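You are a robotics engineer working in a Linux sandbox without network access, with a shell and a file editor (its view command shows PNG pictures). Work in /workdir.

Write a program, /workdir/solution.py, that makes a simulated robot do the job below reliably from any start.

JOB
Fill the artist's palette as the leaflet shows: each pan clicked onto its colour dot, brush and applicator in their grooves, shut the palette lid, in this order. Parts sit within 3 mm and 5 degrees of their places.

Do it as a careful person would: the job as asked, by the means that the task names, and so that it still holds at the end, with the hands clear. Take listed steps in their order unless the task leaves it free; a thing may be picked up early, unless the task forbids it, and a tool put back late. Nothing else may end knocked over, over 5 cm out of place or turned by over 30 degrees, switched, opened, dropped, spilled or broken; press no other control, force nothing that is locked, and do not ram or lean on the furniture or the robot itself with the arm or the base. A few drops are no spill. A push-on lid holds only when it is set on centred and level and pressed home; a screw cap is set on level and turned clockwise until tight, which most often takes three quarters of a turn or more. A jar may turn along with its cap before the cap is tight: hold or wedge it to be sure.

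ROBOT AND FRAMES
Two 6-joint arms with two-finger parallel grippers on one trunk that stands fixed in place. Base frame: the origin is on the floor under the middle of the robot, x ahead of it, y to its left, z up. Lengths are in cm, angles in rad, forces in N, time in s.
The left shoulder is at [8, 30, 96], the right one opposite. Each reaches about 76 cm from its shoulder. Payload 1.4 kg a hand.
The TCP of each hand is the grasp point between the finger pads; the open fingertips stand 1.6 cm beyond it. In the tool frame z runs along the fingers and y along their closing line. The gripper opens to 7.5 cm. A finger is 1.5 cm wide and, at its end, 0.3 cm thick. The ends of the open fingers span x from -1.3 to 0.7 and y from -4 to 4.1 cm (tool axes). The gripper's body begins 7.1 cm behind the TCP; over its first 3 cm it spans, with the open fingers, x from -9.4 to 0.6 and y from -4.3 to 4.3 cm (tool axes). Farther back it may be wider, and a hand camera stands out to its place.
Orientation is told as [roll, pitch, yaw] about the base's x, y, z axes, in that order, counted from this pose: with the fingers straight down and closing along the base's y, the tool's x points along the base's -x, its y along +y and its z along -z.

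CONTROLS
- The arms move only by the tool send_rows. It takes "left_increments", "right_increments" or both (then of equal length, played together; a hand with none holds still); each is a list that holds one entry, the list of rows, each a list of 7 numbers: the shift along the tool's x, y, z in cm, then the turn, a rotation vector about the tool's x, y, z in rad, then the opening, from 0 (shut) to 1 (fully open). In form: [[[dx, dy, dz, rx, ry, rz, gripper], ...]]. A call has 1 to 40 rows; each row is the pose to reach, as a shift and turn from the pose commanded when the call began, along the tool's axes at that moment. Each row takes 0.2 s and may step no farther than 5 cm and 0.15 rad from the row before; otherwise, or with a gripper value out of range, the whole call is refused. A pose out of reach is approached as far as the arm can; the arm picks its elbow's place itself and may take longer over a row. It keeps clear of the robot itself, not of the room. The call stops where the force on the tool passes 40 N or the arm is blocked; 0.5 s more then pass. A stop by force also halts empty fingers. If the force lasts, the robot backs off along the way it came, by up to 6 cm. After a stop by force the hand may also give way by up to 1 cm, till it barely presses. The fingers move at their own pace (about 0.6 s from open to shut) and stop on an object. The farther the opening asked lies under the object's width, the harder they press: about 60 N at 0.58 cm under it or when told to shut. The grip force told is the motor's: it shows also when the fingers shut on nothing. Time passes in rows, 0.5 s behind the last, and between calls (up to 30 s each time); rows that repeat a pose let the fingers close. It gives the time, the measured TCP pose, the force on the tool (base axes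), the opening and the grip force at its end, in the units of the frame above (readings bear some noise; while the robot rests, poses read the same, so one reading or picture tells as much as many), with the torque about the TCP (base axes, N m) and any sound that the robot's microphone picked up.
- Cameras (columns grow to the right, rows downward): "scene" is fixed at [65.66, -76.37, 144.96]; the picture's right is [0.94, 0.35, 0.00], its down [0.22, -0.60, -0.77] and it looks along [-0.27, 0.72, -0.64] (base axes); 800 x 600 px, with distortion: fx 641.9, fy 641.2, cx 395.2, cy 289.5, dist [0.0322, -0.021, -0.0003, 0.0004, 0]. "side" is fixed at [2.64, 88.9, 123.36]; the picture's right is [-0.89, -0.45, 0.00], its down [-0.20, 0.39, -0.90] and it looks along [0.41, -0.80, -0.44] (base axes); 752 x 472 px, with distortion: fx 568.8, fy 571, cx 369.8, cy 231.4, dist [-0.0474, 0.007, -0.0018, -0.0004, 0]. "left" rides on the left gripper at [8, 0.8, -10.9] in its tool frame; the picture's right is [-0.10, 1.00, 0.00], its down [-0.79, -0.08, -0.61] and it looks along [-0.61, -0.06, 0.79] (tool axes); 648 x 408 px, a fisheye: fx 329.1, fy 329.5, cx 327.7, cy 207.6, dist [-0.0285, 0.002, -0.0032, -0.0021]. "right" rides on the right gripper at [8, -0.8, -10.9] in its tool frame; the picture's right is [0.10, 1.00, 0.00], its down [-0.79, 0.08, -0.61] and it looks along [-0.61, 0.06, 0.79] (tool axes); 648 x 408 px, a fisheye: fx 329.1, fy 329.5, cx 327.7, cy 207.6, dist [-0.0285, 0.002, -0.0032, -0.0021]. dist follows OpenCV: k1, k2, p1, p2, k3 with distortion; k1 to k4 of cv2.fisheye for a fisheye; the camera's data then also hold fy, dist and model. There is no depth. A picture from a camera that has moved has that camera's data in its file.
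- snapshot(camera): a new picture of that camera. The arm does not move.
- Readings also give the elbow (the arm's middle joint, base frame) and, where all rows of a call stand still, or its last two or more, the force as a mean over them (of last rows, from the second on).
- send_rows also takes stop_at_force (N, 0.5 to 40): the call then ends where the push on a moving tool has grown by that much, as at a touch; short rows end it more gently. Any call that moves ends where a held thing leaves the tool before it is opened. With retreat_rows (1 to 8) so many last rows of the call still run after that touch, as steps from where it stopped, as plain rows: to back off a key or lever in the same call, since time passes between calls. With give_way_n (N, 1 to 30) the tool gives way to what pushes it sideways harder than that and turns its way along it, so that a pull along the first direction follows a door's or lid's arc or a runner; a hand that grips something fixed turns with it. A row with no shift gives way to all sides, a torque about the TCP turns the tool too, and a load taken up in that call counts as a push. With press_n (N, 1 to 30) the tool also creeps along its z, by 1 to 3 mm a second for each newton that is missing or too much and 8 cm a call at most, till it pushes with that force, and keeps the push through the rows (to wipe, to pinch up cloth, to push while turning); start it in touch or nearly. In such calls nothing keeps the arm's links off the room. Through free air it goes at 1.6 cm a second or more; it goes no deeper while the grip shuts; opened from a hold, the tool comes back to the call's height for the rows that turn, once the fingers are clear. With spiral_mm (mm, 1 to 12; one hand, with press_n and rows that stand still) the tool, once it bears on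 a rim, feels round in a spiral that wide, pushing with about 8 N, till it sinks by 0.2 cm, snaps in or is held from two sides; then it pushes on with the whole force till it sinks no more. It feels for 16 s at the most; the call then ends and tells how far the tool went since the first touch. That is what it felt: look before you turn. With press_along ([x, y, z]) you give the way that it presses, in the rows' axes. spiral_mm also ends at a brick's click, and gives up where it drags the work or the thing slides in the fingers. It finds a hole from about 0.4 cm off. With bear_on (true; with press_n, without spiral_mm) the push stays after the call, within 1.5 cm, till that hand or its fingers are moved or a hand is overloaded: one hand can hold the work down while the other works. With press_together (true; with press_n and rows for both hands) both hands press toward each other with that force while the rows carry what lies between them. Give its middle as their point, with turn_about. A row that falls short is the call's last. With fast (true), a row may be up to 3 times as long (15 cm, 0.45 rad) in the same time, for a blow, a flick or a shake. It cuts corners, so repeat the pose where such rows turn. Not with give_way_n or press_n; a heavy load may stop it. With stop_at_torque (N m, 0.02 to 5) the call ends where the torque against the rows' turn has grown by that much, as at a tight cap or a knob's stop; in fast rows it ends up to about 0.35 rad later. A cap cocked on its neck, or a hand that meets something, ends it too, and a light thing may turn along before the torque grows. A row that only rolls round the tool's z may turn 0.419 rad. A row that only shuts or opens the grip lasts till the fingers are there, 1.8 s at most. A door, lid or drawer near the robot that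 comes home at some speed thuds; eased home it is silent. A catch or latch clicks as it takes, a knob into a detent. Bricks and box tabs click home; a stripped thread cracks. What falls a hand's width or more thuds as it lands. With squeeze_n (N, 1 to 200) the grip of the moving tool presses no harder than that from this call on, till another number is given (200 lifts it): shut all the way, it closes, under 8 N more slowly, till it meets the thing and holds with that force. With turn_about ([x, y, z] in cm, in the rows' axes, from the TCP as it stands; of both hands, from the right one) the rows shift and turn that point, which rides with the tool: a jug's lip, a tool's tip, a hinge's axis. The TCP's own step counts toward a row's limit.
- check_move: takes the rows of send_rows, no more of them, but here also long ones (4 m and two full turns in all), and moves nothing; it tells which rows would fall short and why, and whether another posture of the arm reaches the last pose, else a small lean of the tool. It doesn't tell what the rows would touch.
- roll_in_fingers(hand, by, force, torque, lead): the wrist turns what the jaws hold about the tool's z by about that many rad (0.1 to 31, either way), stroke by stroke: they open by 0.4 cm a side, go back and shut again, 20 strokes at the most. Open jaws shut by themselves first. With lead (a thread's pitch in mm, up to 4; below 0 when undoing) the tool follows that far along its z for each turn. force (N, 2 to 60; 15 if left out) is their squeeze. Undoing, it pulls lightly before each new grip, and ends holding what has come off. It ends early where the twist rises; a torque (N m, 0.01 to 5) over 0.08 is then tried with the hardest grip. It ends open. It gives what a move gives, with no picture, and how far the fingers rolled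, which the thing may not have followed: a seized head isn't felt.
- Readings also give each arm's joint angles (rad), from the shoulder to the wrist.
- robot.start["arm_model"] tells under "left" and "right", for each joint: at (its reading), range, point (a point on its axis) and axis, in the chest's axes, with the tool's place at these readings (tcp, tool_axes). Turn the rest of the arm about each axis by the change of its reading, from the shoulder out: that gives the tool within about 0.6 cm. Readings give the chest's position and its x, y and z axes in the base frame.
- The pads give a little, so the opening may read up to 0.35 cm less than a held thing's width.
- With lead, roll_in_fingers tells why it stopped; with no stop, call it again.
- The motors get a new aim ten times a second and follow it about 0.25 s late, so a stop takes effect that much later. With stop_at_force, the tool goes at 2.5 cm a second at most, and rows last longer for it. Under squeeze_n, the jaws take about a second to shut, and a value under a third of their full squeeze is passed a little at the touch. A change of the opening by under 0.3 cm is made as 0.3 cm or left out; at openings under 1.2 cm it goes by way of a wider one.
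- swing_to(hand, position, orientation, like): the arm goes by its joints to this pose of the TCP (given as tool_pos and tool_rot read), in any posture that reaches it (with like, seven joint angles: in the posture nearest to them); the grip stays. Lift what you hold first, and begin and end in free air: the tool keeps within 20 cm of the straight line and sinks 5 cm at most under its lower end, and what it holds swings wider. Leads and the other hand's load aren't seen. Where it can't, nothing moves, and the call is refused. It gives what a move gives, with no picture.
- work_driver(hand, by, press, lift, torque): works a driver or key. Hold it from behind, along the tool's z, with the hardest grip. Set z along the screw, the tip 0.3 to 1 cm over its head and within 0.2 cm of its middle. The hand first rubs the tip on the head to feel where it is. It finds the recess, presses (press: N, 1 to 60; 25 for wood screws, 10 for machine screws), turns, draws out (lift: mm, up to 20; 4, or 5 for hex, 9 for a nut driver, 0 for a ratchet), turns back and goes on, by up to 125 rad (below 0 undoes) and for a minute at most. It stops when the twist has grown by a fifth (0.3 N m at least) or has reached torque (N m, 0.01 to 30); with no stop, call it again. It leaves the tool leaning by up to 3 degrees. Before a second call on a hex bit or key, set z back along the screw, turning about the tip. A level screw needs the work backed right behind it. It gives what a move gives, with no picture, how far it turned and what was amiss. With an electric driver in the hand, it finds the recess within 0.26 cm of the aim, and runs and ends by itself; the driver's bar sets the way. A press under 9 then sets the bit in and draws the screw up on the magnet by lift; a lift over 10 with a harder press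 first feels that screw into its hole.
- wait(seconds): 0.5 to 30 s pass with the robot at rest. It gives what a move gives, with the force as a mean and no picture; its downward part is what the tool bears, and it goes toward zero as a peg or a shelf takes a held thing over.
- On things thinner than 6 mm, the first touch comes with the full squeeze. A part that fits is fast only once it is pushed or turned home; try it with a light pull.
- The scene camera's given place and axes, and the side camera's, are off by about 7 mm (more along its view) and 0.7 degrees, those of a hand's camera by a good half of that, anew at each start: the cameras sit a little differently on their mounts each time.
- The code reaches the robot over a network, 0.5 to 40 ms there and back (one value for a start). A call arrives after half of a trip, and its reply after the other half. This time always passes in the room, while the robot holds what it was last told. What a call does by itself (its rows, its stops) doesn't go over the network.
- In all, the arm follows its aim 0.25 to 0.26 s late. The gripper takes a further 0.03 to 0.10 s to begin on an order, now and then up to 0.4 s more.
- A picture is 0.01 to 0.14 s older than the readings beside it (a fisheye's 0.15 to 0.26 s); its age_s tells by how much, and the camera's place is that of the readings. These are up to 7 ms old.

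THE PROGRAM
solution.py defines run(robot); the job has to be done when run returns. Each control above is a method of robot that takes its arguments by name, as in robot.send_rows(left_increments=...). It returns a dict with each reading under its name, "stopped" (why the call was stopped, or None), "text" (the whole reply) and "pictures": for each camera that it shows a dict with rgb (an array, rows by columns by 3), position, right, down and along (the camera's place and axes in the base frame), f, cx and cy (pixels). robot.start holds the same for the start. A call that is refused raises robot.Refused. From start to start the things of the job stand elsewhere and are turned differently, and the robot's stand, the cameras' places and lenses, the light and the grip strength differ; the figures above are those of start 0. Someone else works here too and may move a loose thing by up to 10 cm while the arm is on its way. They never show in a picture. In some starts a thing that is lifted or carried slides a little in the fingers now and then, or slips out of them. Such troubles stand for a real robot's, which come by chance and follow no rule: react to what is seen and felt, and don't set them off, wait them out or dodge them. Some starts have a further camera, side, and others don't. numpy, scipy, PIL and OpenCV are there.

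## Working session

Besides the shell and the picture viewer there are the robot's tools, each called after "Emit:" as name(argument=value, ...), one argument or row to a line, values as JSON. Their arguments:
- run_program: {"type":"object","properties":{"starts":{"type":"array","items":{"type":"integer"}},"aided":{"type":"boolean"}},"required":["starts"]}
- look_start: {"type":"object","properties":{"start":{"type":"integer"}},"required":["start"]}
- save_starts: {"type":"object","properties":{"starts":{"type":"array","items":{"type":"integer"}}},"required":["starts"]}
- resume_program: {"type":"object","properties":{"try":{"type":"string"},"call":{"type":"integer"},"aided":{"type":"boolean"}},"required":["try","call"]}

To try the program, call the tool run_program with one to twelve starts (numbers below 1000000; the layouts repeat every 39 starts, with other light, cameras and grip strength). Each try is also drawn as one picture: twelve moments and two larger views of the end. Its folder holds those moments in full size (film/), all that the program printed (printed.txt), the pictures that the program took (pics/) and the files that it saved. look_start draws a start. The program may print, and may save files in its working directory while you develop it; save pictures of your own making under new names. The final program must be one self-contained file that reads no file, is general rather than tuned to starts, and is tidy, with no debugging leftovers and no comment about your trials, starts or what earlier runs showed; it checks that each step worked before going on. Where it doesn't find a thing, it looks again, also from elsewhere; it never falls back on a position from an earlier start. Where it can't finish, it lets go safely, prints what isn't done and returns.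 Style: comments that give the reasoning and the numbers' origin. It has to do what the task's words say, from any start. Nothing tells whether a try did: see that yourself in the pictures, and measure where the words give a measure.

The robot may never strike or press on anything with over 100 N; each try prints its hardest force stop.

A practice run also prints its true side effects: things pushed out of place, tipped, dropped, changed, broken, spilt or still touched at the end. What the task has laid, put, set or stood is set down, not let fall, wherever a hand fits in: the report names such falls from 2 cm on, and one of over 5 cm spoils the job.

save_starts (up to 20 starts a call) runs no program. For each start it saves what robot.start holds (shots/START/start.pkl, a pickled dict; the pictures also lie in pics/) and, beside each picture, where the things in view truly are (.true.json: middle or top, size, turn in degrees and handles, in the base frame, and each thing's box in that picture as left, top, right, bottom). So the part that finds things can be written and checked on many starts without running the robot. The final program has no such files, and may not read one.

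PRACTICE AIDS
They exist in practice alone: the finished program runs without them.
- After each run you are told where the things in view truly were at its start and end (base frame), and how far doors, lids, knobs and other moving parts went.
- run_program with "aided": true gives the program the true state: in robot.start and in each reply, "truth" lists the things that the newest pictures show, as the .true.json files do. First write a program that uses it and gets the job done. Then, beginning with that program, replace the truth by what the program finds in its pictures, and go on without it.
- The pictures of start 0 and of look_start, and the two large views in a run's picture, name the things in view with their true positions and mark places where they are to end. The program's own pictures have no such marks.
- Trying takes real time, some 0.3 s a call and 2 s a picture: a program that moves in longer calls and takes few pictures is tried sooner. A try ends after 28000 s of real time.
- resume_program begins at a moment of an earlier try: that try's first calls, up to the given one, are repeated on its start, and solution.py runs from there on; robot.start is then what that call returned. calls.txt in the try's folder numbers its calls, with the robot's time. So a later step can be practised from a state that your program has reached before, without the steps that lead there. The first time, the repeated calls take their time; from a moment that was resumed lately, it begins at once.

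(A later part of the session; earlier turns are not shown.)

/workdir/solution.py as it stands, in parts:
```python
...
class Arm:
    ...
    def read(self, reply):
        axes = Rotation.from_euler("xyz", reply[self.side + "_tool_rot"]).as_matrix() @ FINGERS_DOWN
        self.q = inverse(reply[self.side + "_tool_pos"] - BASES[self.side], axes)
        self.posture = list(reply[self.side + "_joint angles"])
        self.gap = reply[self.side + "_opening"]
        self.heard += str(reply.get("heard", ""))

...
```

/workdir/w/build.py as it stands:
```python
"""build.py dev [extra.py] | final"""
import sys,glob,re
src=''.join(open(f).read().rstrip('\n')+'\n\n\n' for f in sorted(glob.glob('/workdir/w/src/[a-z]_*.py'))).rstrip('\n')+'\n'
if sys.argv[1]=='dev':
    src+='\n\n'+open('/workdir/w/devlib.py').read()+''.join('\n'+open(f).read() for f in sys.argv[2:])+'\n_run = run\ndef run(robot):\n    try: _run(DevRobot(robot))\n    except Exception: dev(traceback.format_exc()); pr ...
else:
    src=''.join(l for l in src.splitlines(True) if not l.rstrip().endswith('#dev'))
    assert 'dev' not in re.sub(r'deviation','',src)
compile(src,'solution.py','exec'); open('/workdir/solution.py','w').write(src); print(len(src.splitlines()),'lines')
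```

```bash
cd /workdir; grep -v '#dev$' w/src/c_detect.py; python - <<'E'
import ast,re,collections
src=open('/workdir/solution.py').read(); t=ast.parse(src)
names=collections.Counter(re.findall(r'[A-Za-z_]\w*',src))
defs=[n.name for n in ast.walk(t) if isinstance(n,(ast.FunctionDef,ast.ClassDef))]+[x.id for n in t.body if isinstance(n,ast.Assign) for tt in n.targets for x in ast.walk(tt) if isinstance(x,ast.Name)]
print('unused',[d for d in defs if names[d]<2])
E
```

```text
# ----------------------------------------------------------- recognising parts

def colour_cast(view):
    """A camera's colour cast, from the white between the palette's wells."""
    pixels = view.project(np.array([(x, y, 0) for x in (-6.3, -2.1, 2.1) for y in (-2.1, -6.3, -10.5, -15.0)]))
    colours = view.colours(pixels)[view.shows(pixels)]
    colours = colours[colours.max(1) < 250] if (colours.max(1) < 250).any() else colours    # glare clips
    cast = np.median(colours, 0) / WHITE if len(colours) else np.ones(3)
    return cast / cast.mean()


def tones(ratios):
    """Log brightness, red over green and green over blue: shade changes only the first."""
    logs = np.log(np.maximum(ratios, 0) + 0.08)
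    return np.stack([logs.mean(-1), logs[..., 0] - logs[..., 1], logs[..., 1] - logs[..., 2]], -1)


def hand_shade(view, points):
    """By how much (log) the hand, 14 cm ahead of its camera, may darken a face more than its ground."""
    return 0.05 + 0.9 * np.exp(-np.linalg.norm(points - view.position - 14 * view.axes[:, 2], axis=-1) / 4.5)


def mismatch(tone, part, shade, brightness_spread=0.08):
    """How many standard deviations a tone lies from a part's own.

    Glare and the lid's pane wash a colour out by a third or so, but keep its hue.
    """
    own = tones(part.colour)
    strength = np.linalg.norm(own[1:])
    kept = np.clip(1 + (tone - own)[..., 1:] @ own[1:] / (strength ** 2 + 0.01), 0.6, 1.15)
    hue = np.linalg.norm(tone[..., 1:] - kept[..., None] * own[1:], axis=-1) / (0.025 + 0.04 * strength)
    brighter = tone[..., 0] - own[0]
    brightness = (brighter - np.clip(brighter, -shade, part.kind.gloss)) / brightness_spread
    return np.sqrt(hue ** 2 + ((1 - kept) / 0.2) ** 2 + brightness ** 2)


def sharpness(view, points, normal=UP):
    """Pixels per cm on a surface at these points, in the foreshortened direction."""
    rays = view.position - points
    return view.picture["f"] * (rays @ normal) / np.sum(rays * rays, -1)


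def slide_stick(view, part, place, reach):
    """A stick's place after sliding it along its length onto its band, and the band's contrast.

    The stick's own ends would be mixed up with those of its groove.
    """
    start, end, change = part.kind.band
    shifts = np.arange(-reach, reach, 0.02)
    score = 0
    for edge, inward in ((start, 1), (end, -1)):
        for depth in (-0.3, -0.2, -0.1, -0.05, 0.05, 0.1, 0.2, 0.3):
            points = np.array([[(edge + inward * depth + shift, y, -0.1) for shift in shifts] for y in (-0.2, 0, 0.2)])
            colours = view.colours(view.project(put(points, place, part.kind.height))).mean(0)
            score = score + np.sign(depth) * colours @ change / 8
    return np.r_[put(np.array([shifts[score.argmax()], 0, 0]), place), place[3]], score.max()


def fit_part(view, part, place, spread, reaches):
    """Refine a part's place on its face's edge; spread is for its x, y, z and yaw.

    Gives the place and the share of the unhidden outline that was found on it.
    """
    points, normals = face_outline(part, place, view.position)
    if not part.kind.pan:
        points, normals = points[normals[:, 0] == 0], normals[normals[:, 0] == 0]
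    shown = view.shows(view.project(put(points, place)))
    if shown.sum() < 8:
        return place, 0.0
    contrasts = np.tile(face_contrast(part), (shown.sum(), 1))
    x, _, _, good = fit_edges(view, lambda x: (view, put(points[shown], place + x)),
                              lambda x: (normals[shown] @ rot(2, place[3] + x[3]).T, contrasts),
                              np.array(spread), reaches)
    place = place + x
    if not part.kind.pan:
        place, _ = slide_stick(view, part, place, 2.0)
    return place, good.mean()


def face_share(view, part, place):
    """How much of a face's edge shows, and how much of that has its colour just inside but not outside."""
    points, normals = face_outline(part, place, view.position)
    inside, outside = (view.project(put(points + d * normals, place)) for d in (-0.35, 0.35))
    shown = view.shows(inside) & view.shows(outside)
    if shown.sum() < 8:
        return 0.0, 0.0
    inside, outside = (tones(view.colours(p)[shown] / 150) for p in (inside, outside))
    # A stick's top and sides are lit differently, so brightness says less there.
    weights = [0.6 if part.kind.pan else 0.3, 1, 1]
    inside, outside = (np.linalg.norm((t - np.median(inside, 0)) * weights, axis=1) for t in (inside, outside))
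    return shown.mean(), np.mean((inside < 0.6 * np.median(outside)) & (outside > 0.45 * np.median(outside)))


def face_tone(view, part, place):
    """The tone of a part's face against the ground round it, and how far that ground is from grey."""
    face = part.kind.face
    inner = np.concatenate([face.outline(0.4, grow)[0] for grow in (0.1 - 0.45 * face.width, -0.25 * face.width)])
    ring = put(part.kind.body.outline(0.5, 1.4)[0], place)
    pixels = view.project(ring)
    shown = view.shows(pixels)
    if shown.sum() < 6:
        return np.zeros(3), np.inf
    ground = (view.colours(pixels) / np.where(within(PLATE, ring)[:, None], WHITE, 1))[shown]
    # The darker half of the ring holds the part's own side and shadow, wells and the nest.
    ground = np.median(ground[ground.sum(1) >= np.median(ground.sum(1))], 0)
    face = np.median(view.colours(view.project(put(inner, place, part.kind.height))), 0)
    return tones(face / ground), np.linalg.norm(tones(ground / ground.mean())[1:])


def has_ferrule(view, place):
    spots = np.array([(x, y, 0.8) for x in np.linspace(*BRUSH.band[:2], 6)[1:-1] for y in (-0.3, 0, 0.3)])
    red, green, blue = view.colours(view.project(put(spots, place))).T
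    return np.mean((red + 5 > green) & (green > 1.25 * blue + 5)) > 0.3


@dataclass
class Sighting:
    kind: Kind
    place: np.ndarray
    tone: np.ndarray
    shade: float
    quality: float                      # about the pixels per cm that it was seen with


def confirm(view, part, place, look_alikes=(), expected=False):
    """Test a hunch about a part: its outline must be there, and its or a look-alike's colour inside.

    Less will do where the part is expected, for the hand may hide and shade it there.
    """
    wide = max(2.0, 0.6 * view.picture["f"] / np.linalg.norm(view.position - place[:3]))    # 0.6 cm in pixels
    place, edges = fit_part(view, part, place, (0.5, 0.5, 0.001, 0.2), (wide, wide, 3, 2, 2))
    shown, share = face_share(view, part, place)
    tone, tint = face_tone(view, part, place)
    shade = hand_shade(view, place[:3] + UP)
    # A disc on a half hidden blusher's end comes to 0.9 of the share with 0.6 shown.
    least_shown, least_share = (0.4, 0.45) if expected else (0.72, 0.92 if part.kind.pan else 0.7)
    # A face that is cocked, or seen at a slant, misses its model's edge by a pixel or two.
    least_edges = 0.15 if expected and share > 0.85 else 0.35
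    if shown < least_shown or share < least_share or edges < least_edges or tint > (0.25 if expected else 0.1):
        return None
    if min(mismatch(tone, other, shade) for other in [part, *look_alikes]) > (4.5 if expected else 3.3):
        return None
    if part.kind is BRUSH and not has_ferrule(view, place):
        return None
    return Sighting(part.kind, place, tone, shade, sharpness(view, place[:3]) * shown * share / (1 + 4 * shade ** 2))


def find_parts(view, parts, area=TABLE, on_palette=False):
    """Everything in a view that has the shape, and roughly the colour, of one of these parts."""
    step, floor = 0.2, ON_PALETTE_Z if on_palette else TABLE_Z
    points = grid(np.add(area, [-7, 7, -7, 7]), floor + 1.0, step)
    pixels = view.project(points)
    # Under 20 degrees or 2.5 pixels a cm a pan's face is too thin a sliver to tell.
    usable = view.shows(pixels) & (unit(view.position - points)[..., 2] > 0.33) & (sharpness(view, points) > 2.5)
    usable &= within(area, points) & within(TABLE, points) & (within(FIXTURE, points, 0.3) == on_palette)
    if usable.sum() < 200:
        return []
    image = cv2.GaussianBlur(view.colours(pixels), (0, 0), 0.8)
    grey = np.median(image[usable]) / (WHITE.mean() if on_palette else 1)
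    tone, shade = tones(image / grey).astype(np.float32), 1.5 * hand_shade(view, points)
    features = tone * np.float32([0.5, 1, 1])
    found = []
    # Larger shapes first, since a disc also fits into a blusher's end.
    for kind in (BRUSH, BLUSHER, APPLICATOR, EYE_SHADOW):
        own = [part for part in parts if part.kind is kind]
        if not own:
            continue
        misses = np.array([mismatch(tone[::2, ::2], part, shade[::2, ::2], 0.2) for part in own])
        cells = np.argwhere(usable[::2, ::2] & (misses.min(0) < 3.5)) * 2
        cells = cells[::1 + len(cells) // 6000]
        if not len(cells):
            continue
        face = Shape(kind.face.length, kind.face.width, kind.face.round)
        inner = np.concatenate([face.outline(0.7, -0.35)[0], np.zeros((1, 3))])
        outer = face.outline(0.7, 0.45 if kind.pan else 0.8)[0]
        yaws = np.zeros(1) if face.round else np.arange(0, np.pi, np.pi / (36 if kind is BRUSH else 18))
        scores = []
        for yaw in yaws:
            inside, outside = (sample(features, (cells[:, None] + (p @ rot(2, yaw).T)[:, :2] / step)[..., ::-1])
                               for p in (inner, outer))
            middle = inside.mean(1, keepdims=True)
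            # Even inside, and different on most of the way round.
            scores.append(np.percentile(np.linalg.norm(outside - middle, axis=-1), 25, axis=1)
                          - 1.5 * np.linalg.norm(inside - middle, axis=-1).mean(1))
        scores, best_yaws = np.max(scores, 0), yaws[np.argmax(scores, 0)]
        centres = points[cells[:, 0], cells[:, 1]]
        for other in found:
            scores[distance_to(other.kind.body, other.place, centres) < 0.2] = 0
        for _ in range(len(own) + 6):
            i = scores.argmax()
            if scores[i] < 0.02:
                break
            part = own[misses[:, cells[i, 0] // 2, cells[i, 1] // 2].argmin()]
            middle = np.array([*centres[i, :2], floor, best_yaws[i]])
            scores[distance_to(face, middle, centres) < 0.5] = 0
            for half_turn in (0, np.pi) if kind is BRUSH else (0,):
                place = middle + [0, 0, 0, half_turn]
                place[:3] = put(np.array([-kind.face.shift, 0, 0]), place)
                found += filter(None, [confirm(view, part, place, own)])

    def is_side(sighting):
        """Seen from low down, a pan's grey side looks like a dark pan in front of it."""
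        ray = sighting.place[:3] + sighting.kind.height * UP - view.position
        lower = view.position + ray * (1 - 0.6 / ray[2])
        return any(distance_to(other.kind.body, other.place, lower) < 0.2
                   for other in found if other.kind.pan and other is not sighting)

    return [sighting for sighting in found if not is_side(sighting)]


def name_sightings(sightings, last_places):
    """Share sightings out among parts, by colour and by where each lay before. Gives {part: sighting}."""
    kept, parts = [], list(last_places)
    for sighting in sorted(sightings, key=lambda s: (s.kind is not BLUSHER, -s.quality)):
        if all(distance_to(k.kind.body, k.place, sighting.place) > 0.3 for k in kept):
            kept.append(sighting)
    refused = 4.0 ** 2
    costs = np.full((len(parts), len(kept) + len(parts)), refused)
    for i, (part, before) in enumerate(last_places.items()):
        for j, sighting in enumerate(kept):
            stayed = before is not None and np.linalg.norm((sighting.place - before)[:2]) < 1.5
            match = mismatch(sighting.tone, part, sighting.shade) ** 2 + 8 / sighting.quality - 9 * stayed
            costs[i, j] = match if sighting.kind is part.kind else 1e3
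    return {parts[i]: kept[j] for i, j in zip(*linear_sum_assignment(costs)) if costs[i, j] < refused}
unused []
```

```bash
cd /workdir; mkdir -p w/src_049 && cp w/src/* w/src_049/; python w/build.py final; md5sum solution.py; cp solution.py w/final_049.py
```

```text
2226 lines
28e88bcf2460a3defa440ce49f9aa587  solution.py
```

Emit:
run_program(
  starts=[453,454,455,456,457,458,459,460,461,462,463,464],
)

```text
start 453: the program ran to its end; ended at 1377 s after 642 calls; force stops 0; side effects: none; picture: runs/049_start453/film.png
truly, at the start (base frame, cm): palette brush middle [36.8, 43.5, 74.6], turned -89.0 degrees; shadow applicator middle [49.0, 35.3, 74.5], turned -106.0 degrees; cream eye shadow pan middle [28.8, 11.8, 74.5], turned -71.0 degrees; beige eye shadow pan middle [46.4, -31.6, 74.5], turned 160.0 degrees; orange eye shadow pan middle [28.2, 41.0, 74.5], turned 103.0 degrees; brown eye shadow pan middle [26.4, -11.1, 74.5], turned -7.0 degrees; pink eye shadow pan middle [58.4, -2.8, 74.5], turned -157.0 degrees; red eye shadow pan middle [54.5, 43.5, 74.5], turned -167.0 degrees; purple eye shadow pan middle [69.6, -4.0, 74.5], turned -133.0 degrees; black eye shadow pan middle [28.7, 48.0, 74.5], turned 34.0 degrees; yellow eye shadow pan middle [34.3, -15.4, 74.5], turned 62.0 degrees; green eye shadow pan middle [44.0, 30.0, 74.5], turned -92.0 degrees; teal eye shadow pan middle [45.6, -20.0, 74.5], turned 132.0 degrees; blue eye shadow pan middle [27.9, 24.9, 74.5], turned 19.0 degrees; pink blusher pan middle [25.6, 3.1, 74.5], turned 32.0 degrees; orange blusher pan middle [44.7, -10.0, 74.5], turned -57.0 degrees
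truly, at the end (base frame, cm): palette brush middle [35.1, 14.7, 75.5], turned -90.0 degrees; shadow applicator middle [35.1, 2.5, 75.4], turned 90.0 degrees; cream eye shadow pan middle [47.6, 19.8, 75.5], turned -100.0 degrees; beige eye shadow pan middle [47.5, 15.6, 75.5], turned -156.0 degrees; orange eye shadow pan middle [47.5, 11.4, 75.5], turned 12.0 degrees; brown eye shadow pan middle [47.5, 7.2, 75.5], turned -37.0 degrees; pink eye shadow pan middle [43.4, 19.8, 75.5], turned -110.0 degrees; red eye shadow pan middle [43.3, 15.6, 75.5], turned -96.0 degrees; purple eye shadow pan middle [43.3, 11.4, 75.5], turned -63.0 degrees; black eye shadow pan middle [43.3, 7.2, 75.5], turned -25.0 degrees; yellow eye shadow pan middle [39.2, 19.9, 75.5], turned -12.0 degrees; green eye shadow pan middle [39.1, 15.7, 75.5], turned -123.0 degrees; teal eye shadow pan middle [39.1, 11.5, 75.5], turned -49.0 degrees; blue eye shadow pan middle [39.1, 7.3, 75.5], turned -6.0 degrees; pink blusher pan middle [47.5, 1.3, 75.5], turned -90.0 degrees; orange blusher pan middle [43.3, 1.3, 75.5], turned 89.0 degrees
The palette is filled and shut.

start 454: the program ran to its end; ended at 1156 s after 556 calls; force stops 0; side effects: none; picture: runs/049_start454/film.png
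truly, at the start (base frame, cm): palette brush middle [29.8, 24.7, 74.6], turned 70.0 degrees; shadow applicator middle [44.8, 31.5, 74.5], turned 3.0 degrees; cream eye shadow pan middle [25.0, 39.3, 74.5], turned 102.0 degrees; beige eye shadow pan middle [37.7, -27.0, 74.5], turned 0.0 degrees; orange eye shadow pan middle [30.3, 34.7, 74.5], turned 89.0 degrees; brown eye shadow pan middle [43.6, -36.9, 74.5], turned -160.0 degrees; pink eye shadow pan middle [22.6, -1.8, 74.5], turned 108.0 degrees; red eye shadow pan middle [45.8, 13.5, 74.5], turned 130.0 degrees; purple eye shadow pan middle [21.8, -21.3, 74.5], turned -116.0 degrees; black eye shadow pan middle [23.6, 19.5, 74.5], turned 84.0 degrees; yellow eye shadow pan middle [50.7, -52.6, 74.5], turned -24.0 degrees; green eye shadow pan middle [45.5, 18.7, 74.5], turned 57.0 degrees; teal eye shadow pan middle [22.2, -8.9, 74.5], turned -14.0 degrees; blue eye shadow pan middle [23.5, 32.3, 74.5], turned 142.0 degrees; pink blusher pan middle [34.8, -51.4, 74.5], turned -35.0 degrees; orange blusher pan middle [49.6, -29.2, 74.5], turned -83.0 degrees
truly, at the end (base frame, cm): palette brush middle [30.0, -0.4, 75.5], turned -90.0 degrees; shadow applicator middle [30.1, -12.5, 75.4], turned -90.0 degrees; cream eye shadow pan middle [42.4, 4.9, 75.5], turned 12.0 degrees; beige eye shadow pan middle [42.4, 0.7, 75.5], turned 91.0 degrees; orange eye shadow pan middle [42.4, -3.5, 75.5], turned -45.0 degrees; brown eye shadow pan middle [42.4, -7.7, 75.5], turned -86.0 degrees; pink eye shadow pan middle [38.2, 4.9, 75.5], turned 108.0 degrees; red eye shadow pan middle [38.2, 0.7, 75.5], turned 39.0 degrees; purple eye shadow pan middle [38.2, -3.5, 75.5], turned -101.0 degrees; black eye shadow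 pan middle [38.2, -7.7, 75.5], turned 159.0 degrees; yellow eye shadow pan middle [34.0, 4.9, 75.5], turned 124.0 degrees; green eye shadow pan middle [34.0, 0.7, 75.5], turned 57.0 degrees; teal eye shadow pan middle [34.0, -3.5, 75.5], turned -14.0 degrees; blue eye shadow pan middle [34.0, -7.7, 75.5], turned -23.0 degrees; pink blusher pan middle [42.4, -13.6, 75.5], turned 90.0 degrees; orange blusher pan middle [38.2, -13.6, 75.5], turned 90.0 degrees
The palette is filled and shut.

start 455: the program ran to its end; ended at 2078 s after 878 calls; force stops 0; side effects: none; picture: runs/049_start455/film.png
truly, at the start (base frame, cm): palette brush middle [44.3, 50.3, 74.6], turned -35.0 degrees; shadow applicator middle [59.7, 22.4, 74.5], turned 165.0 degrees; cream eye shadow pan middle [32.6, 13.8, 74.5], turned 127.0 degrees; beige eye shadow pan middle [50.5, -14.8, 74.5], turned -124.0 degrees; orange eye shadow pan middle [39.9, 29.3, 74.5], turned 63.0 degrees; brown eye shadow pan middle [49.2, -24.7, 74.5], turned -49.0 degrees; pink eye shadow pan middle [70.0, -35.5, 74.5], turned -75.0 degrees; red eye shadow pan middle [37.5, 36.3, 74.5], turned -97.0 degrees; purple eye shadow pan middle [74.2, -7.9, 74.5], turned 8.0 degrees; black eye shadow pan middle [49.1, 26.6, 74.5], turned 127.0 degrees; yellow eye shadow pan middle [72.5, 0.4, 74.5], turned -139.0 degrees; green eye shadow pan middle [53.5, 34.9, 74.5], turned 155.0 degrees; teal eye shadow pan middle [67.7, -18.1, 74.5], turned 102.0 degrees; blue eye shadow pan middle [53.5, 42.8, 74.5], turned 88.0 degrees; pink blusher pan middle [36.3, -5.8, 74.5], turned 122.0 degrees; orange blusher pan middle [57.8, -29.5, 74.5], turned -116.0 degrees
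truly, at the end (base frame, cm): palette brush middle [45.0, 9.6, 75.5], turned -90.0 degrees; shadow applicator middle [45.0, -2.7, 75.4], turned -90.0 degrees; cream eye shadow pan middle [57.5, 14.9, 75.5], turned 24.0 degrees; beige eye shadow pan middle [57.5, 10.7, 75.5], turned 175.0 degrees; orange eye shadow pan middle [57.5, 6.5, 75.5], turned -86.0 degrees; brown eye shadow pan middle [57.5, 2.3, 75.5], turned -33.0 degrees; pink eye shadow pan middle [53.3, 14.9, 75.5], turned -91.0 degrees; red eye shadow pan middle [53.3, 10.7, 75.5], turned 128.0 degrees; purple eye shadow pan middle [53.3, 6.5, 75.5], turned 57.0 degrees; black eye shadow pan middle [53.3, 2.3, 75.5], turned 22.0 degrees; yellow eye shadow pan middle [49.1, 14.9, 75.5], turned -77.0 degrees; green eye shadow pan middle [49.1, 10.7, 75.5], turned 136.0 degrees; teal eye shadow pan middle [49.1, 6.5, 75.5], turned 71.0 degrees; blue eye shadow pan middle [49.1, 2.3, 75.5], turned 12.0 degrees; pink blusher pan middle [57.5, -3.6, 75.5], turned -90.0 degrees; orange blusher pan middle [53.3, -3.6, 75.5], turned 90.0 degrees
The palette is filled and shut.

start 456: the program ran to its end; ended at 1458 s after 654 calls; force stops 0; side effects: none; picture: runs/049_start456/film.png
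truly, at the start (base frame, cm): palette brush middle [46.7, 50.9, 74.6], turned -144.0 degrees; shadow applicator middle [52.9, 39.6, 74.5], turned 170.0 degrees; cream eye shadow pan middle [37.1, 50.9, 74.5], turned -74.0 degrees; beige eye shadow pan middle [52.8, -15.5, 74.5], turned -82.0 degrees; orange eye shadow pan middle [55.8, 52.2, 74.5], turned -35.0 degrees; brown eye shadow pan middle [29.6, 3.5, 74.5], turned -43.0 degrees; pink eye shadow pan middle [39.3, -21.3, 74.5], turned 168.0 degrees; red eye shadow pan middle [44.8, 61.4, 74.5], turned -36.0 degrees; purple eye shadow pan middle [68.3, 8.9, 74.5], turned -105.0 degrees; black eye shadow pan middle [36.3, 41.6, 74.5], turned -31.0 degrees; yellow eye shadow pan middle [37.1, -5.1, 74.5], turned 168.0 degrees; green eye shadow pan middle [35.4, 35.2, 74.5], turned 40.0 degrees; teal eye shadow pan middle [31.5, 18.5, 74.5], turned -74.0 degrees; blue eye shadow pan middle [54.7, 33.2, 74.5], turned -83.0 degrees; pink blusher pan middle [48.2, -5.5, 74.5], turned 125.0 degrees; orange blusher pan middle [60.4, -12.0, 74.5], turned -143.0 degrees
truly, at the end (base frame, cm): palette brush middle [40.0, 19.6, 75.5], turned -90.0 degrees; shadow applicator middle [40.1, 7.4, 75.4], turned -90.0 degrees; cream eye shadow pan middle [52.4, 24.8, 75.5], turned -164.0 degrees; beige eye shadow pan middle [52.4, 20.6, 75.5], turned -58.0 degrees; orange eye shadow pan middle [52.4, 16.4, 75.5], turned -34.0 degrees; brown eye shadow pan middle [52.4, 12.2, 75.5], turned 62.0 degrees; pink eye shadow pan middle [48.2, 24.8, 75.5], turned -102.0 degrees; red eye shadow pan middle [48.2, 20.6, 75.5], turned -36.0 degrees; purple eye shadow pan middle [48.2, 16.4, 75.5], turned -89.0 degrees; black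 eye shadow pan middle [48.2, 12.2, 75.5], turned -76.0 degrees; yellow eye shadow pan middle [44.0, 24.8, 75.5], turned -177.0 degrees; green eye shadow pan middle [44.0, 20.6, 75.5], turned 11.0 degrees; teal eye shadow pan middle [44.0, 16.4, 75.5], turned -75.0 degrees; blue eye shadow pan middle [44.0, 12.2, 75.5], turned -143.0 degrees; pink blusher pan middle [52.5, 6.3, 75.5], turned -90.0 degrees; orange blusher pan middle [48.3, 6.3, 75.5], turned 90.0 degrees
The palette is filled and shut.

start 457: the program ran to its end; ended at 2007 s after 896 calls; force stops 0; side effects: none; picture: runs/049_start457/film.png
truly, at the start (base frame, cm): palette brush middle [34.1, 34.3, 74.6], turned 89.0 degrees; shadow applicator middle [52.1, 33.8, 74.5], turned 4.0 degrees; cream eye shadow pan middle [54.3, 23.3, 74.5], turned -104.0 degrees; beige eye shadow pan middle [56.3, -32.9, 74.5], turned 88.0 degrees; orange eye shadow pan middle [63.4, 39.9, 74.5], turned 44.0 degrees; brown eye shadow pan middle [52.0, -26.5, 74.5], turned -153.0 degrees; pink eye shadow pan middle [53.8, -21.4, 74.5], turned -53.0 degrees; red eye shadow pan middle [33.6, -3.8, 74.5], turned 127.0 degrees; purple eye shadow pan middle [42.2, -23.6, 74.5], turned -144.0 degrees; black eye shadow pan middle [54.7, 46.1, 74.5], turned -69.0 degrees; yellow eye shadow pan middle [66.7, -9.1, 74.5], turned 133.0 degrees; green eye shadow pan middle [41.6, 29.2, 74.5], turned 106.0 degrees; teal eye shadow pan middle [40.8, -17.7, 74.5], turned -90.0 degrees; blue eye shadow pan middle [36.4, 4.4, 74.5], turned -44.0 degrees; pink blusher pan middle [36.2, -11.0, 74.5], turned 125.0 degrees; orange blusher pan middle [71.2, -20.0, 74.5], turned -114.0 degrees
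truly, at the end (base frame, cm): palette brush middle [45.2, 9.7, 75.5], turned -90.0 degrees; shadow applicator middle [45.2, -2.5, 75.4], turned -91.0 degrees; cream eye shadow pan middle [57.6, 14.9, 75.5], turned 77.0 degrees; beige eye shadow pan middle [57.6, 10.7, 75.5], turned 27.0 degrees; orange eye shadow pan middle [57.6, 6.5, 75.5], turned 89.0 degrees; brown eye shadow pan middle [57.5, 2.3, 75.5], turned 117.0 degrees; pink eye shadow pan middle [53.4, 14.9, 75.5], turned -67.0 degrees; red eye shadow pan middle [53.4, 10.7, 75.5], turned -128.0 degrees; purple eye shadow pan middle [53.4, 6.5, 75.5], turned 141.0 degrees; black eye shadow pan middle [53.3, 2.3, 75.5], turned 96.0 degrees; yellow eye shadow pan middle [49.2, 14.9, 75.5], turned 162.0 degrees; green eye shadow pan middle [49.2, 10.7, 75.5], turned 105.0 degrees; teal eye shadow pan middle [49.2, 6.5, 75.5], turned -15.0 degrees; blue eye shadow pan middle [49.1, 2.3, 75.5], turned 61.0 degrees; pink blusher pan middle [57.5, -3.6, 75.5], turned -91.0 degrees; orange blusher pan middle [53.3, -3.6, 75.5], turned 90.0 degrees
orange pan: the left arm did not get there: stopped in row 10 (left hand): the arm was blocked (hand on something outside); the commanded pose is now the measured one
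The palette is filled and shut.

start 458: the program ran to its end; ended at 1853 s after 807 calls; force stops 0; side effects: none; picture: runs/049_start458/film.png
truly, at the start (base frame, cm): palette brush middle [56.9, 34.4, 74.6], turned -69.0 degrees; shadow applicator middle [55.0, 48.8, 74.5], turned 174.0 degrees; cream eye shadow pan middle [49.9, 21.0, 74.5], turned -145.0 degrees; beige eye shadow pan middle [38.9, -29.7, 74.5], turned 24.0 degrees; orange eye shadow pan middle [63.7, 26.3, 74.5], turned -154.0 degrees; brown eye shadow pan middle [54.0, -23.7, 74.5], turned 74.0 degrees; pink eye shadow pan middle [33.4, 5.5, 74.5], turned 159.0 degrees; red eye shadow pan middle [38.0, 22.1, 74.5], turned -92.0 degrees; purple eye shadow pan middle [47.9, -19.6, 74.5], turned 104.0 degrees; black eye shadow pan middle [46.5, 34.8, 74.5], turned -149.0 degrees; yellow eye shadow pan middle [42.0, -17.5, 74.5], turned -93.0 degrees; green eye shadow pan middle [34.8, 33.4, 74.5], turned 104.0 degrees; teal eye shadow pan middle [40.3, -23.6, 74.5], turned 6.0 degrees; blue eye shadow pan middle [45.2, 29.1, 74.5], turned -51.0 degrees; pink blusher pan middle [74.3, -11.2, 74.5], turned -160.0 degrees; orange blusher pan middle [73.5, -18.1, 74.5], turned 40.0 degrees
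truly, at the end (base frame, cm): palette brush middle [45.3, 9.6, 75.5], turned -90.0 degrees; shadow applicator middle [45.3, -2.7, 75.4], turned 90.0 degrees; cream eye shadow pan middle [57.6, 14.9, 75.5], turned 169.0 degrees; beige eye shadow pan middle [57.6, 10.7, 75.5], turned 10.0 degrees; orange eye shadow pan middle [57.6, 6.5, 75.5], turned 176.0 degrees; brown eye shadow pan middle [57.6, 2.3, 75.5], turned 31.0 degrees; pink eye shadow pan middle [53.4, 14.9, 75.5], turned -96.0 degrees; red eye shadow pan middle [53.4, 10.7, 75.5], turned 163.0 degrees; purple eye shadow pan middle [53.4, 6.5, 75.5], turned 58.0 degrees; black eye shadow pan middle [53.4, 2.3, 75.5], turned -59.0 degrees; yellow eye shadow pan middle [49.2, 14.9, 75.5], turned -19.0 degrees; green eye shadow pan middle [49.2, 10.7, 75.5], turned 75.0 degrees; teal eye shadow pan middle [49.2, 6.5, 75.5], turned 155.0 degrees; blue eye shadow pan middle [49.2, 2.3, 75.5], turned 174.0 degrees; pink blusher pan middle [57.6, -3.6, 75.5], turned 90.0 degrees; orange blusher pan middle [53.4, -3.6, 75.5], turned -90.0 degrees
brown pan: the left arm did not get there: stopped in row 10 (left hand): the arm was blocked (hand on something outside); the commanded pose is now the measured one
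The palette is filled and shut.

start 459: the program ran to its end; ended at 1286 s after 631 calls; force stops 0; side effects: none; picture: runs/049_start459/film.png
truly, at the start (base frame, cm): palette brush middle [36.2, 34.7, 74.6], turned 150.0 degrees; shadow applicator middle [33.8, 45.3, 74.5], turned 176.0 degrees; cream eye shadow pan middle [42.2, 23.7, 74.5], turned 86.0 degrees; beige eye shadow pan middle [40.0, -14.4, 74.5], turned -56.0 degrees; orange eye shadow pan middle [42.7, 50.5, 74.5], turned 95.0 degrees; brown eye shadow pan middle [40.3, -21.4, 74.5], turned -137.0 degrees; pink eye shadow pan middle [50.4, -18.2, 74.5], turned -153.0 degrees; red eye shadow pan middle [34.8, -14.4, 74.5], turned -64.0 degrees; purple eye shadow pan middle [27.6, 1.9, 74.5], turned 29.0 degrees; black eye shadow pan middle [32.7, 24.8, 74.5], turned -56.0 degrees; yellow eye shadow pan middle [23.9, -23.7, 74.5], turned 131.0 degrees; green eye shadow pan middle [51.5, 22.3, 74.5], turned 163.0 degrees; teal eye shadow pan middle [34.8, -43.1, 74.5], turned -154.0 degrees; blue eye shadow pan middle [26.1, -3.5, 74.5], turned 98.0 degrees; pink blusher pan middle [38.6, -32.7, 74.5], turned -35.0 degrees; orange blusher pan middle [37.1, -27.2, 74.5], turned 4.0 degrees
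truly, at the end (base frame, cm): palette brush middle [35.2, 9.5, 75.5], turned -90.0 degrees; shadow applicator middle [35.2, -2.5, 75.4], turned 90.0 degrees; cream eye shadow pan middle [47.6, 14.9, 75.5], turned 41.0 degrees; beige eye shadow pan middle [47.6, 10.7, 75.5], turned 4.0 degrees; orange eye shadow pan middle [47.6, 6.5, 75.5], turned 5.0 degrees; brown eye shadow pan middle [47.6, 2.3, 75.5], turned -1.0 degrees; pink eye shadow pan middle [43.4, 14.9, 75.5], turned -78.0 degrees; red eye shadow pan middle [43.4, 10.7, 75.5], turned 70.0 degrees; purple eye shadow pan middle [43.4, 6.5, 75.5], turned 59.0 degrees; black eye shadow pan middle [43.4, 2.3, 75.5], turned -84.0 degrees; yellow eye shadow pan middle [39.2, 14.9, 75.5], turned 55.0 degrees; green eye shadow pan middle [39.2, 10.7, 75.5], turned 71.0 degrees; teal eye shadow pan middle [39.2, 6.5, 75.5], turned -4.0 degrees; blue eye shadow pan middle [39.2, 2.3, 75.5], turned 131.0 degrees; pink blusher pan middle [47.6, -3.6, 75.5], turned 90.0 degrees; orange blusher pan middle [43.4, -3.6, 75.5], turned -90.0 degrees
blue pan: the left arm did not get there: stopped in row 14 (left hand): the arm was blocked (hand on something outside); the commanded pose is now the measured one
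The palette is filled and shut.

start 460: the program ran to its end; ended at 1125 s after 546 calls; force stops 0; side effects: none; picture: runs/049_start460/film.png
truly, at the start (base frame, cm): palette brush middle [46.2, 36.6, 74.6], turned -66.0 degrees; shadow applicator middle [53.1, 35.9, 74.5], turned -104.0 degrees; cream eye shadow pan middle [51.8, 47.9, 74.5], turned -160.0 degrees; beige eye shadow pan middle [38.8, -16.5, 74.5], turned 91.0 degrees; orange eye shadow pan middle [27.9, 8.5, 74.5], turned -98.0 degrees; brown eye shadow pan middle [26.6, 2.5, 74.5], turned -16.0 degrees; pink eye shadow pan middle [49.6, -20.9, 74.5], turned 65.0 degrees; red eye shadow pan middle [37.7, 36.2, 74.5], turned -116.0 degrees; purple eye shadow pan middle [68.5, -15.5, 74.5], turned 22.0 degrees; black eye shadow pan middle [38.4, 28.6, 74.5], turned -37.0 degrees; yellow eye shadow pan middle [30.2, -14.4, 74.5], turned -158.0 degrees; green eye shadow pan middle [29.4, 40.6, 74.5], turned -99.0 degrees; teal eye shadow pan middle [57.7, -15.9, 74.5], turned -120.0 degrees; blue eye shadow pan middle [24.0, 34.6, 74.5], turned 132.0 degrees; pink blusher pan middle [23.9, -10.9, 74.5], turned -177.0 degrees; orange blusher pan middle [32.2, -20.8, 74.5], turned -172.0 degrees
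truly, at the end (base frame, cm): palette brush middle [35.2, 14.5, 75.5], turned -90.0 degrees; shadow applicator middle [35.2, 2.4, 75.4], turned 90.0 degrees; cream eye shadow pan middle [47.6, 19.9, 75.5], turned 140.0 degrees; beige eye shadow pan middle [47.6, 15.7, 75.5], turned -73.0 degrees; orange eye shadow pan middle [47.6, 11.5, 75.5], turned -114.0 degrees; brown eye shadow pan middle [47.6, 7.3, 75.5], turned -16.0 degrees; pink eye shadow pan middle [43.4, 19.9, 75.5], turned 155.0 degrees; red eye shadow pan middle [43.4, 15.7, 75.5], turned -161.0 degrees; purple eye shadow pan middle [43.4, 11.5, 75.5], turned 128.0 degrees; black eye shadow pan middle [43.4, 7.3, 75.5], turned -64.0 degrees; yellow eye shadow pan middle [39.2, 19.9, 75.5], turned -23.0 degrees; green eye shadow pan middle [39.2, 15.7, 75.5], turned -158.0 degrees; teal eye shadow pan middle [39.2, 11.5, 75.5], turned -91.0 degrees; blue eye shadow pan middle [39.2, 7.3, 75.5], turned 43.0 degrees; pink blusher pan middle [47.6, 1.4, 75.5], turned 90.0 degrees; orange blusher pan middle [43.4, 1.4, 75.5], turned 90.0 degrees
The palette is filled and shut.

start 461: the program ran to its end; ended at 1322 s after 614 calls; force stops 0; side effects: none; picture: runs/049_start461/film.png
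truly, at the start (base frame, cm): palette brush middle [37.9, 23.0, 74.6], turned -105.0 degrees; shadow applicator middle [34.0, 36.8, 74.5], turned -159.0 degrees; cream eye shadow pan middle [43.5, 25.9, 74.5], turned -71.0 degrees; beige eye shadow pan middle [32.1, -38.2, 74.5], turned 100.0 degrees; orange eye shadow pan middle [52.5, 19.6, 74.5], turned 100.0 degrees; brown eye shadow pan middle [57.1, -14.0, 74.5], turned -10.0 degrees; pink eye shadow pan middle [37.1, -28.2, 74.5], turned -163.0 degrees; red eye shadow pan middle [46.5, 45.3, 74.5], turned -65.0 degrees; purple eye shadow pan middle [25.4, 3.2, 74.5], turned 75.0 degrees; black eye shadow pan middle [28.1, 31.3, 74.5], turned -1.0 degrees; yellow eye shadow pan middle [62.1, -28.9, 74.5], turned 14.0 degrees; green eye shadow pan middle [28.4, 45.4, 74.5], turned -4.0 degrees; teal eye shadow pan middle [41.0, -16.9, 74.5], turned -48.0 degrees; blue eye shadow pan middle [26.9, -3.6, 74.5], turned -154.0 degrees; pink blusher pan middle [25.8, -15.7, 74.5], turned -3.0 degrees; orange blusher pan middle [33.5, -22.6, 74.5], turned -171.0 degrees
truly, at the end (base frame, cm): palette brush middle [35.2, 4.5, 75.5], turned -90.0 degrees; shadow applicator middle [35.1, -7.6, 75.4], turned 90.0 degrees; cream eye shadow pan middle [47.6, 9.8, 75.5], turned -131.0 degrees; beige eye shadow pan middle [47.6, 5.6, 75.5], turned -82.0 degrees; orange eye shadow pan middle [47.6, 1.4, 75.5], turned 114.0 degrees; brown eye shadow pan middle [47.5, -2.8, 75.5], turned 94.0 degrees; pink eye shadow pan middle [43.4, 9.8, 75.5], turned 116.0 degrees; red eye shadow pan middle [43.4, 5.6, 75.5], turned -94.0 degrees; purple eye shadow pan middle [43.4, 1.4, 75.5], turned 151.0 degrees; black eye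 shadow pan middle [43.3, -2.8, 75.5], turned 59.0 degrees; yellow eye shadow pan middle [39.2, 9.8, 75.5], turned 72.0 degrees; green eye shadow pan middle [39.2, 5.6, 75.5], turned -34.0 degrees; teal eye shadow pan middle [39.2, 1.4, 75.5], turned -49.0 degrees; blue eye shadow pan middle [39.1, -2.8, 75.5], turned -153.0 degrees; pink blusher pan middle [47.5, -8.7, 75.5], turned -91.0 degrees; orange blusher pan middle [43.3, -8.7, 75.5], turned 90.0 degrees
The palette is filled and shut.

start 462: the program ran to its end; ended at 1459 s after 668 calls; force stops 0; side effects: none; picture: runs/049_start462/film.png
truly, at the start (base frame, cm): palette brush middle [47.9, 29.7, 74.6], turned -91.0 degrees; shadow applicator middle [31.4, 23.5, 74.5], turned 158.0 degrees; cream eye shadow pan middle [30.6, 10.5, 74.5], turned -111.0 degrees; beige eye shadow pan middle [64.7, -15.0, 74.5], turned 78.0 degrees; orange eye shadow pan middle [40.9, 25.5, 74.5], turned 67.0 degrees; brown eye shadow pan middle [39.0, -38.4, 74.5], turned -50.0 degrees; pink eye shadow pan middle [51.9, -31.1, 74.5], turned -45.0 degrees; red eye shadow pan middle [41.6, 32.7, 74.5], turned 85.0 degrees; purple eye shadow pan middle [53.0, -21.9, 74.5], turned 164.0 degrees; black eye shadow pan middle [30.9, 15.5, 74.5], turned -11.0 degrees; yellow eye shadow pan middle [28.7, -1.2, 74.5], turned -39.0 degrees; green eye shadow pan middle [28.5, 39.1, 74.5], turned 45.0 degrees; teal eye shadow pan middle [30.7, -13.4, 74.5], turned -78.0 degrees; blue eye shadow pan middle [42.3, 44.7, 74.5], turned -84.0 degrees; pink blusher pan middle [68.6, -28.6, 74.5], turned -64.0 degrees; orange blusher pan middle [47.5, -14.0, 74.5], turned 109.0 degrees
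truly, at the end (base frame, cm): palette brush middle [40.1, 9.5, 75.5], turned -90.0 degrees; shadow applicator middle [40.1, -2.5, 75.4], turned -90.0 degrees; cream eye shadow pan middle [52.5, 14.8, 75.5], turned -5.0 degrees; beige eye shadow pan middle [52.5, 10.6, 75.5], turned -102.0 degrees; orange eye shadow pan middle [52.5, 6.4, 75.5], turned 156.0 degrees; brown eye shadow pan middle [52.5, 2.2, 75.5], turned -124.0 degrees; pink eye shadow pan middle [48.3, 14.8, 75.5], turned 31.0 degrees; red eye shadow pan middle [48.3, 10.6, 75.5], turned 100.0 degrees; purple eye shadow pan middle [48.3, 6.4, 75.5], turned -19.0 degrees; black eye shadow pan middle [48.3, 2.2, 75.5], turned 92.0 degrees; yellow eye shadow pan middle [44.1, 14.8, 75.5], turned -8.0 degrees; green eye shadow pan middle [44.1, 10.6, 75.5], turned -15.0 degrees; teal eye shadow pan middle [44.1, 6.4, 75.5], turned -122.0 degrees; blue eye shadow pan middle [44.1, 2.2, 75.5], turned -84.0 degrees; pink blusher pan middle [52.5, -3.7, 75.5], turned 90.0 degrees; orange blusher pan middle [48.3, -3.7, 75.5], turned -90.0 degrees
The palette is filled and shut.

start 463: the program ran to its end; ended at 1391 s after 646 calls; force stops 0; side effects: none; picture: runs/049_start463/film.png
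truly, at the start (base frame, cm): palette brush middle [39.2, 41.3, 74.6], turned 172.0 degrees; shadow applicator middle [37.5, 32.2, 74.5], turned -13.0 degrees; cream eye shadow pan middle [38.5, 46.9, 74.5], turned -81.0 degrees; beige eye shadow pan middle [48.6, -20.4, 74.5], turned -83.0 degrees; orange eye shadow pan middle [23.3, 48.9, 74.5], turned -57.0 degrees; brown eye shadow pan middle [47.5, -35.9, 74.5], turned -161.0 degrees; pink eye shadow pan middle [66.5, -21.1, 74.5], turned 130.0 degrees; red eye shadow pan middle [49.2, 50.3, 74.5], turned -131.0 degrees; purple eye shadow pan middle [63.4, 4.3, 74.5], turned -109.0 degrees; black eye shadow pan middle [53.1, 29.3, 74.5], turned 166.0 degrees; yellow eye shadow pan middle [38.2, -11.7, 74.5], turned 49.0 degrees; green eye shadow pan middle [26.9, 31.5, 74.5], turned 88.0 degrees; teal eye shadow pan middle [41.9, -34.3, 74.5], turned -65.0 degrees; blue eye shadow pan middle [26.6, 0.4, 74.5], turned -144.0 degrees; pink blusher pan middle [31.1, -22.4, 74.5], turned 91.0 degrees; orange blusher pan middle [25.6, -22.4, 74.5], turned -103.0 degrees
truly, at the end (base frame, cm): palette brush middle [35.2, 14.5, 75.5], turned -90.0 degrees; shadow applicator middle [35.1, 2.4, 75.4], turned 90.0 degrees; cream eye shadow pan middle [47.5, 19.8, 75.5], turned -171.0 degrees; beige eye shadow pan middle [47.5, 15.6, 75.5], turned -71.0 degrees; orange eye shadow pan middle [47.5, 11.4, 75.5], turned 153.0 degrees; brown eye shadow pan middle [47.5, 7.2, 75.5], turned 19.0 degrees; pink eye shadow pan middle [43.3, 19.8, 75.5], turned -109.0 degrees; red eye shadow pan middle [43.3, 15.6, 75.5], turned 79.0 degrees; purple eye shadow pan middle [43.3, 11.4, 75.5], turned -49.0 degrees; black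 eye shadow pan middle [43.3, 7.2, 75.5], turned 76.0 degrees; yellow eye shadow pan middle [39.1, 19.9, 75.5], turned -162.0 degrees; green eye shadow pan middle [39.1, 15.7, 75.5], turned 57.0 degrees; teal eye shadow pan middle [39.1, 11.5, 75.5], turned -126.0 degrees; blue eye shadow pan middle [39.1, 7.3, 75.5], turned -131.0 degrees; pink blusher pan middle [47.4, 1.3, 75.5], turned -90.0 degrees; orange blusher pan middle [43.2, 1.3, 75.5], turned 90.0 degrees
The palette is filled and shut.

start 464: the program ran to its end; ended at 1378 s after 633 calls; force stops 0; side effects: none; picture: runs/049_start464/film.png
truly, at the start (base frame, cm): palette brush middle [43.2, 25.7, 74.6], turned 96.0 degrees; shadow applicator middle [51.1, 32.5, 74.5], turned -84.0 degrees; cream eye shadow pan middle [23.8, 32.5, 74.5], turned 69.0 degrees; beige eye shadow pan middle [24.5, -23.1, 74.5], turned 169.0 degrees; orange eye shadow pan middle [27.0, 1.1, 74.5], turned 64.0 degrees; brown eye shadow pan middle [27.1, -14.4, 74.5], turned -45.0 degrees; pink eye shadow pan middle [25.0, 11.4, 74.5], turned -23.0 degrees; red eye shadow pan middle [38.3, 22.9, 74.5], turned -68.0 degrees; purple eye shadow pan middle [47.6, -18.7, 74.5], turned 38.0 degrees; black eye shadow pan middle [31.1, 36.6, 74.5], turned 110.0 degrees; yellow eye shadow pan middle [59.2, -21.4, 74.5], turned 29.0 degrees; green eye shadow pan middle [23.4, 23.6, 74.5], turned 127.0 degrees; teal eye shadow pan middle [48.0, -42.7, 74.5], turned 178.0 degrees; blue eye shadow pan middle [25.4, -7.1, 74.5], turned 14.0 degrees; pink blusher pan middle [49.5, -25.9, 74.5], turned 88.0 degrees; orange blusher pan middle [26.8, -28.8, 74.5], turned 116.0 degrees
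truly, at the end (base frame, cm): palette brush middle [35.2, 4.4, 75.5], turned -90.0 degrees; shadow applicator middle [35.1, -7.7, 75.4], turned 90.0 degrees; cream eye shadow pan middle [47.6, 9.7, 75.5], turned -50.0 degrees; beige eye shadow pan middle [47.6, 5.5, 75.5], turned -41.0 degrees; orange eye shadow pan middle [47.6, 1.3, 75.5], turned -11.0 degrees; brown eye shadow pan middle [47.6, -2.9, 75.5], turned 44.0 degrees; pink eye shadow pan middle [43.4, 9.7, 75.5], turned -8.0 degrees; red eye shadow pan middle [43.4, 5.5, 75.5], turned -83.0 degrees; purple eye shadow pan middle [43.4, 1.3, 75.5], turned 23.0 degrees; black eye shadow pan middle [43.4, -2.9, 75.5], turned -40.0 degrees; yellow eye shadow pan middle [39.2, 9.7, 75.5], turned 68.0 degrees; green eye shadow pan middle [39.2, 5.5, 75.5], turned 142.0 degrees; teal eye shadow pan middle [39.2, 1.3, 75.5], turned -123.0 degrees; blue eye shadow pan middle [39.2, -2.9, 75.5], turned -1.0 degrees; pink blusher pan middle [47.6, -8.8, 75.5], turned -89.0 degrees; orange blusher pan middle [43.4, -8.8, 75.5], turned -90.0 degrees
The palette is filled and shut.
```

```bash
cd /workdir; cat w/ends.py; python w/ends.py 049; ls runs/049_start453 runs/049_start453/film
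```

```text
import glob,cv2,numpy as np,sys
ims=[]
for d in sorted(glob.glob(f'runs/{sys.argv[1]}_*')):
    fs=sorted(glob.glob(d+'/pics/*.png'),key=lambda f:int(f.split('/')[-1].split('_')[0]))
    fs=[f for f in fs if 'left' in f or 'right' in f]
    im=cv2.resize(cv2.imread(fs[-1]),(486,306)); cv2.putText(im,d.split('start')[1],(5,25),0,.8,(0,255,255),2); ims.append(im)
while len(ims)%3: ims.append(0*ims[0])
cv2.imwrite('w/m.png',np.vstack([np.hstack(ims[i:i+3]) for i in range(0,len(ims),3)]))
runs/049_start453:
calls.txt
film
film.png
pics
printed.txt
solution.py

runs/049_start453/film:
00_0s.png
01_54s.png
02_96s.png
03_152s.png
04_264s.png
05_406s.png
06_547s.png
07_713s.png
08_880s.png
09_1086s.png
10_1271s.png
11_1377s.png
```

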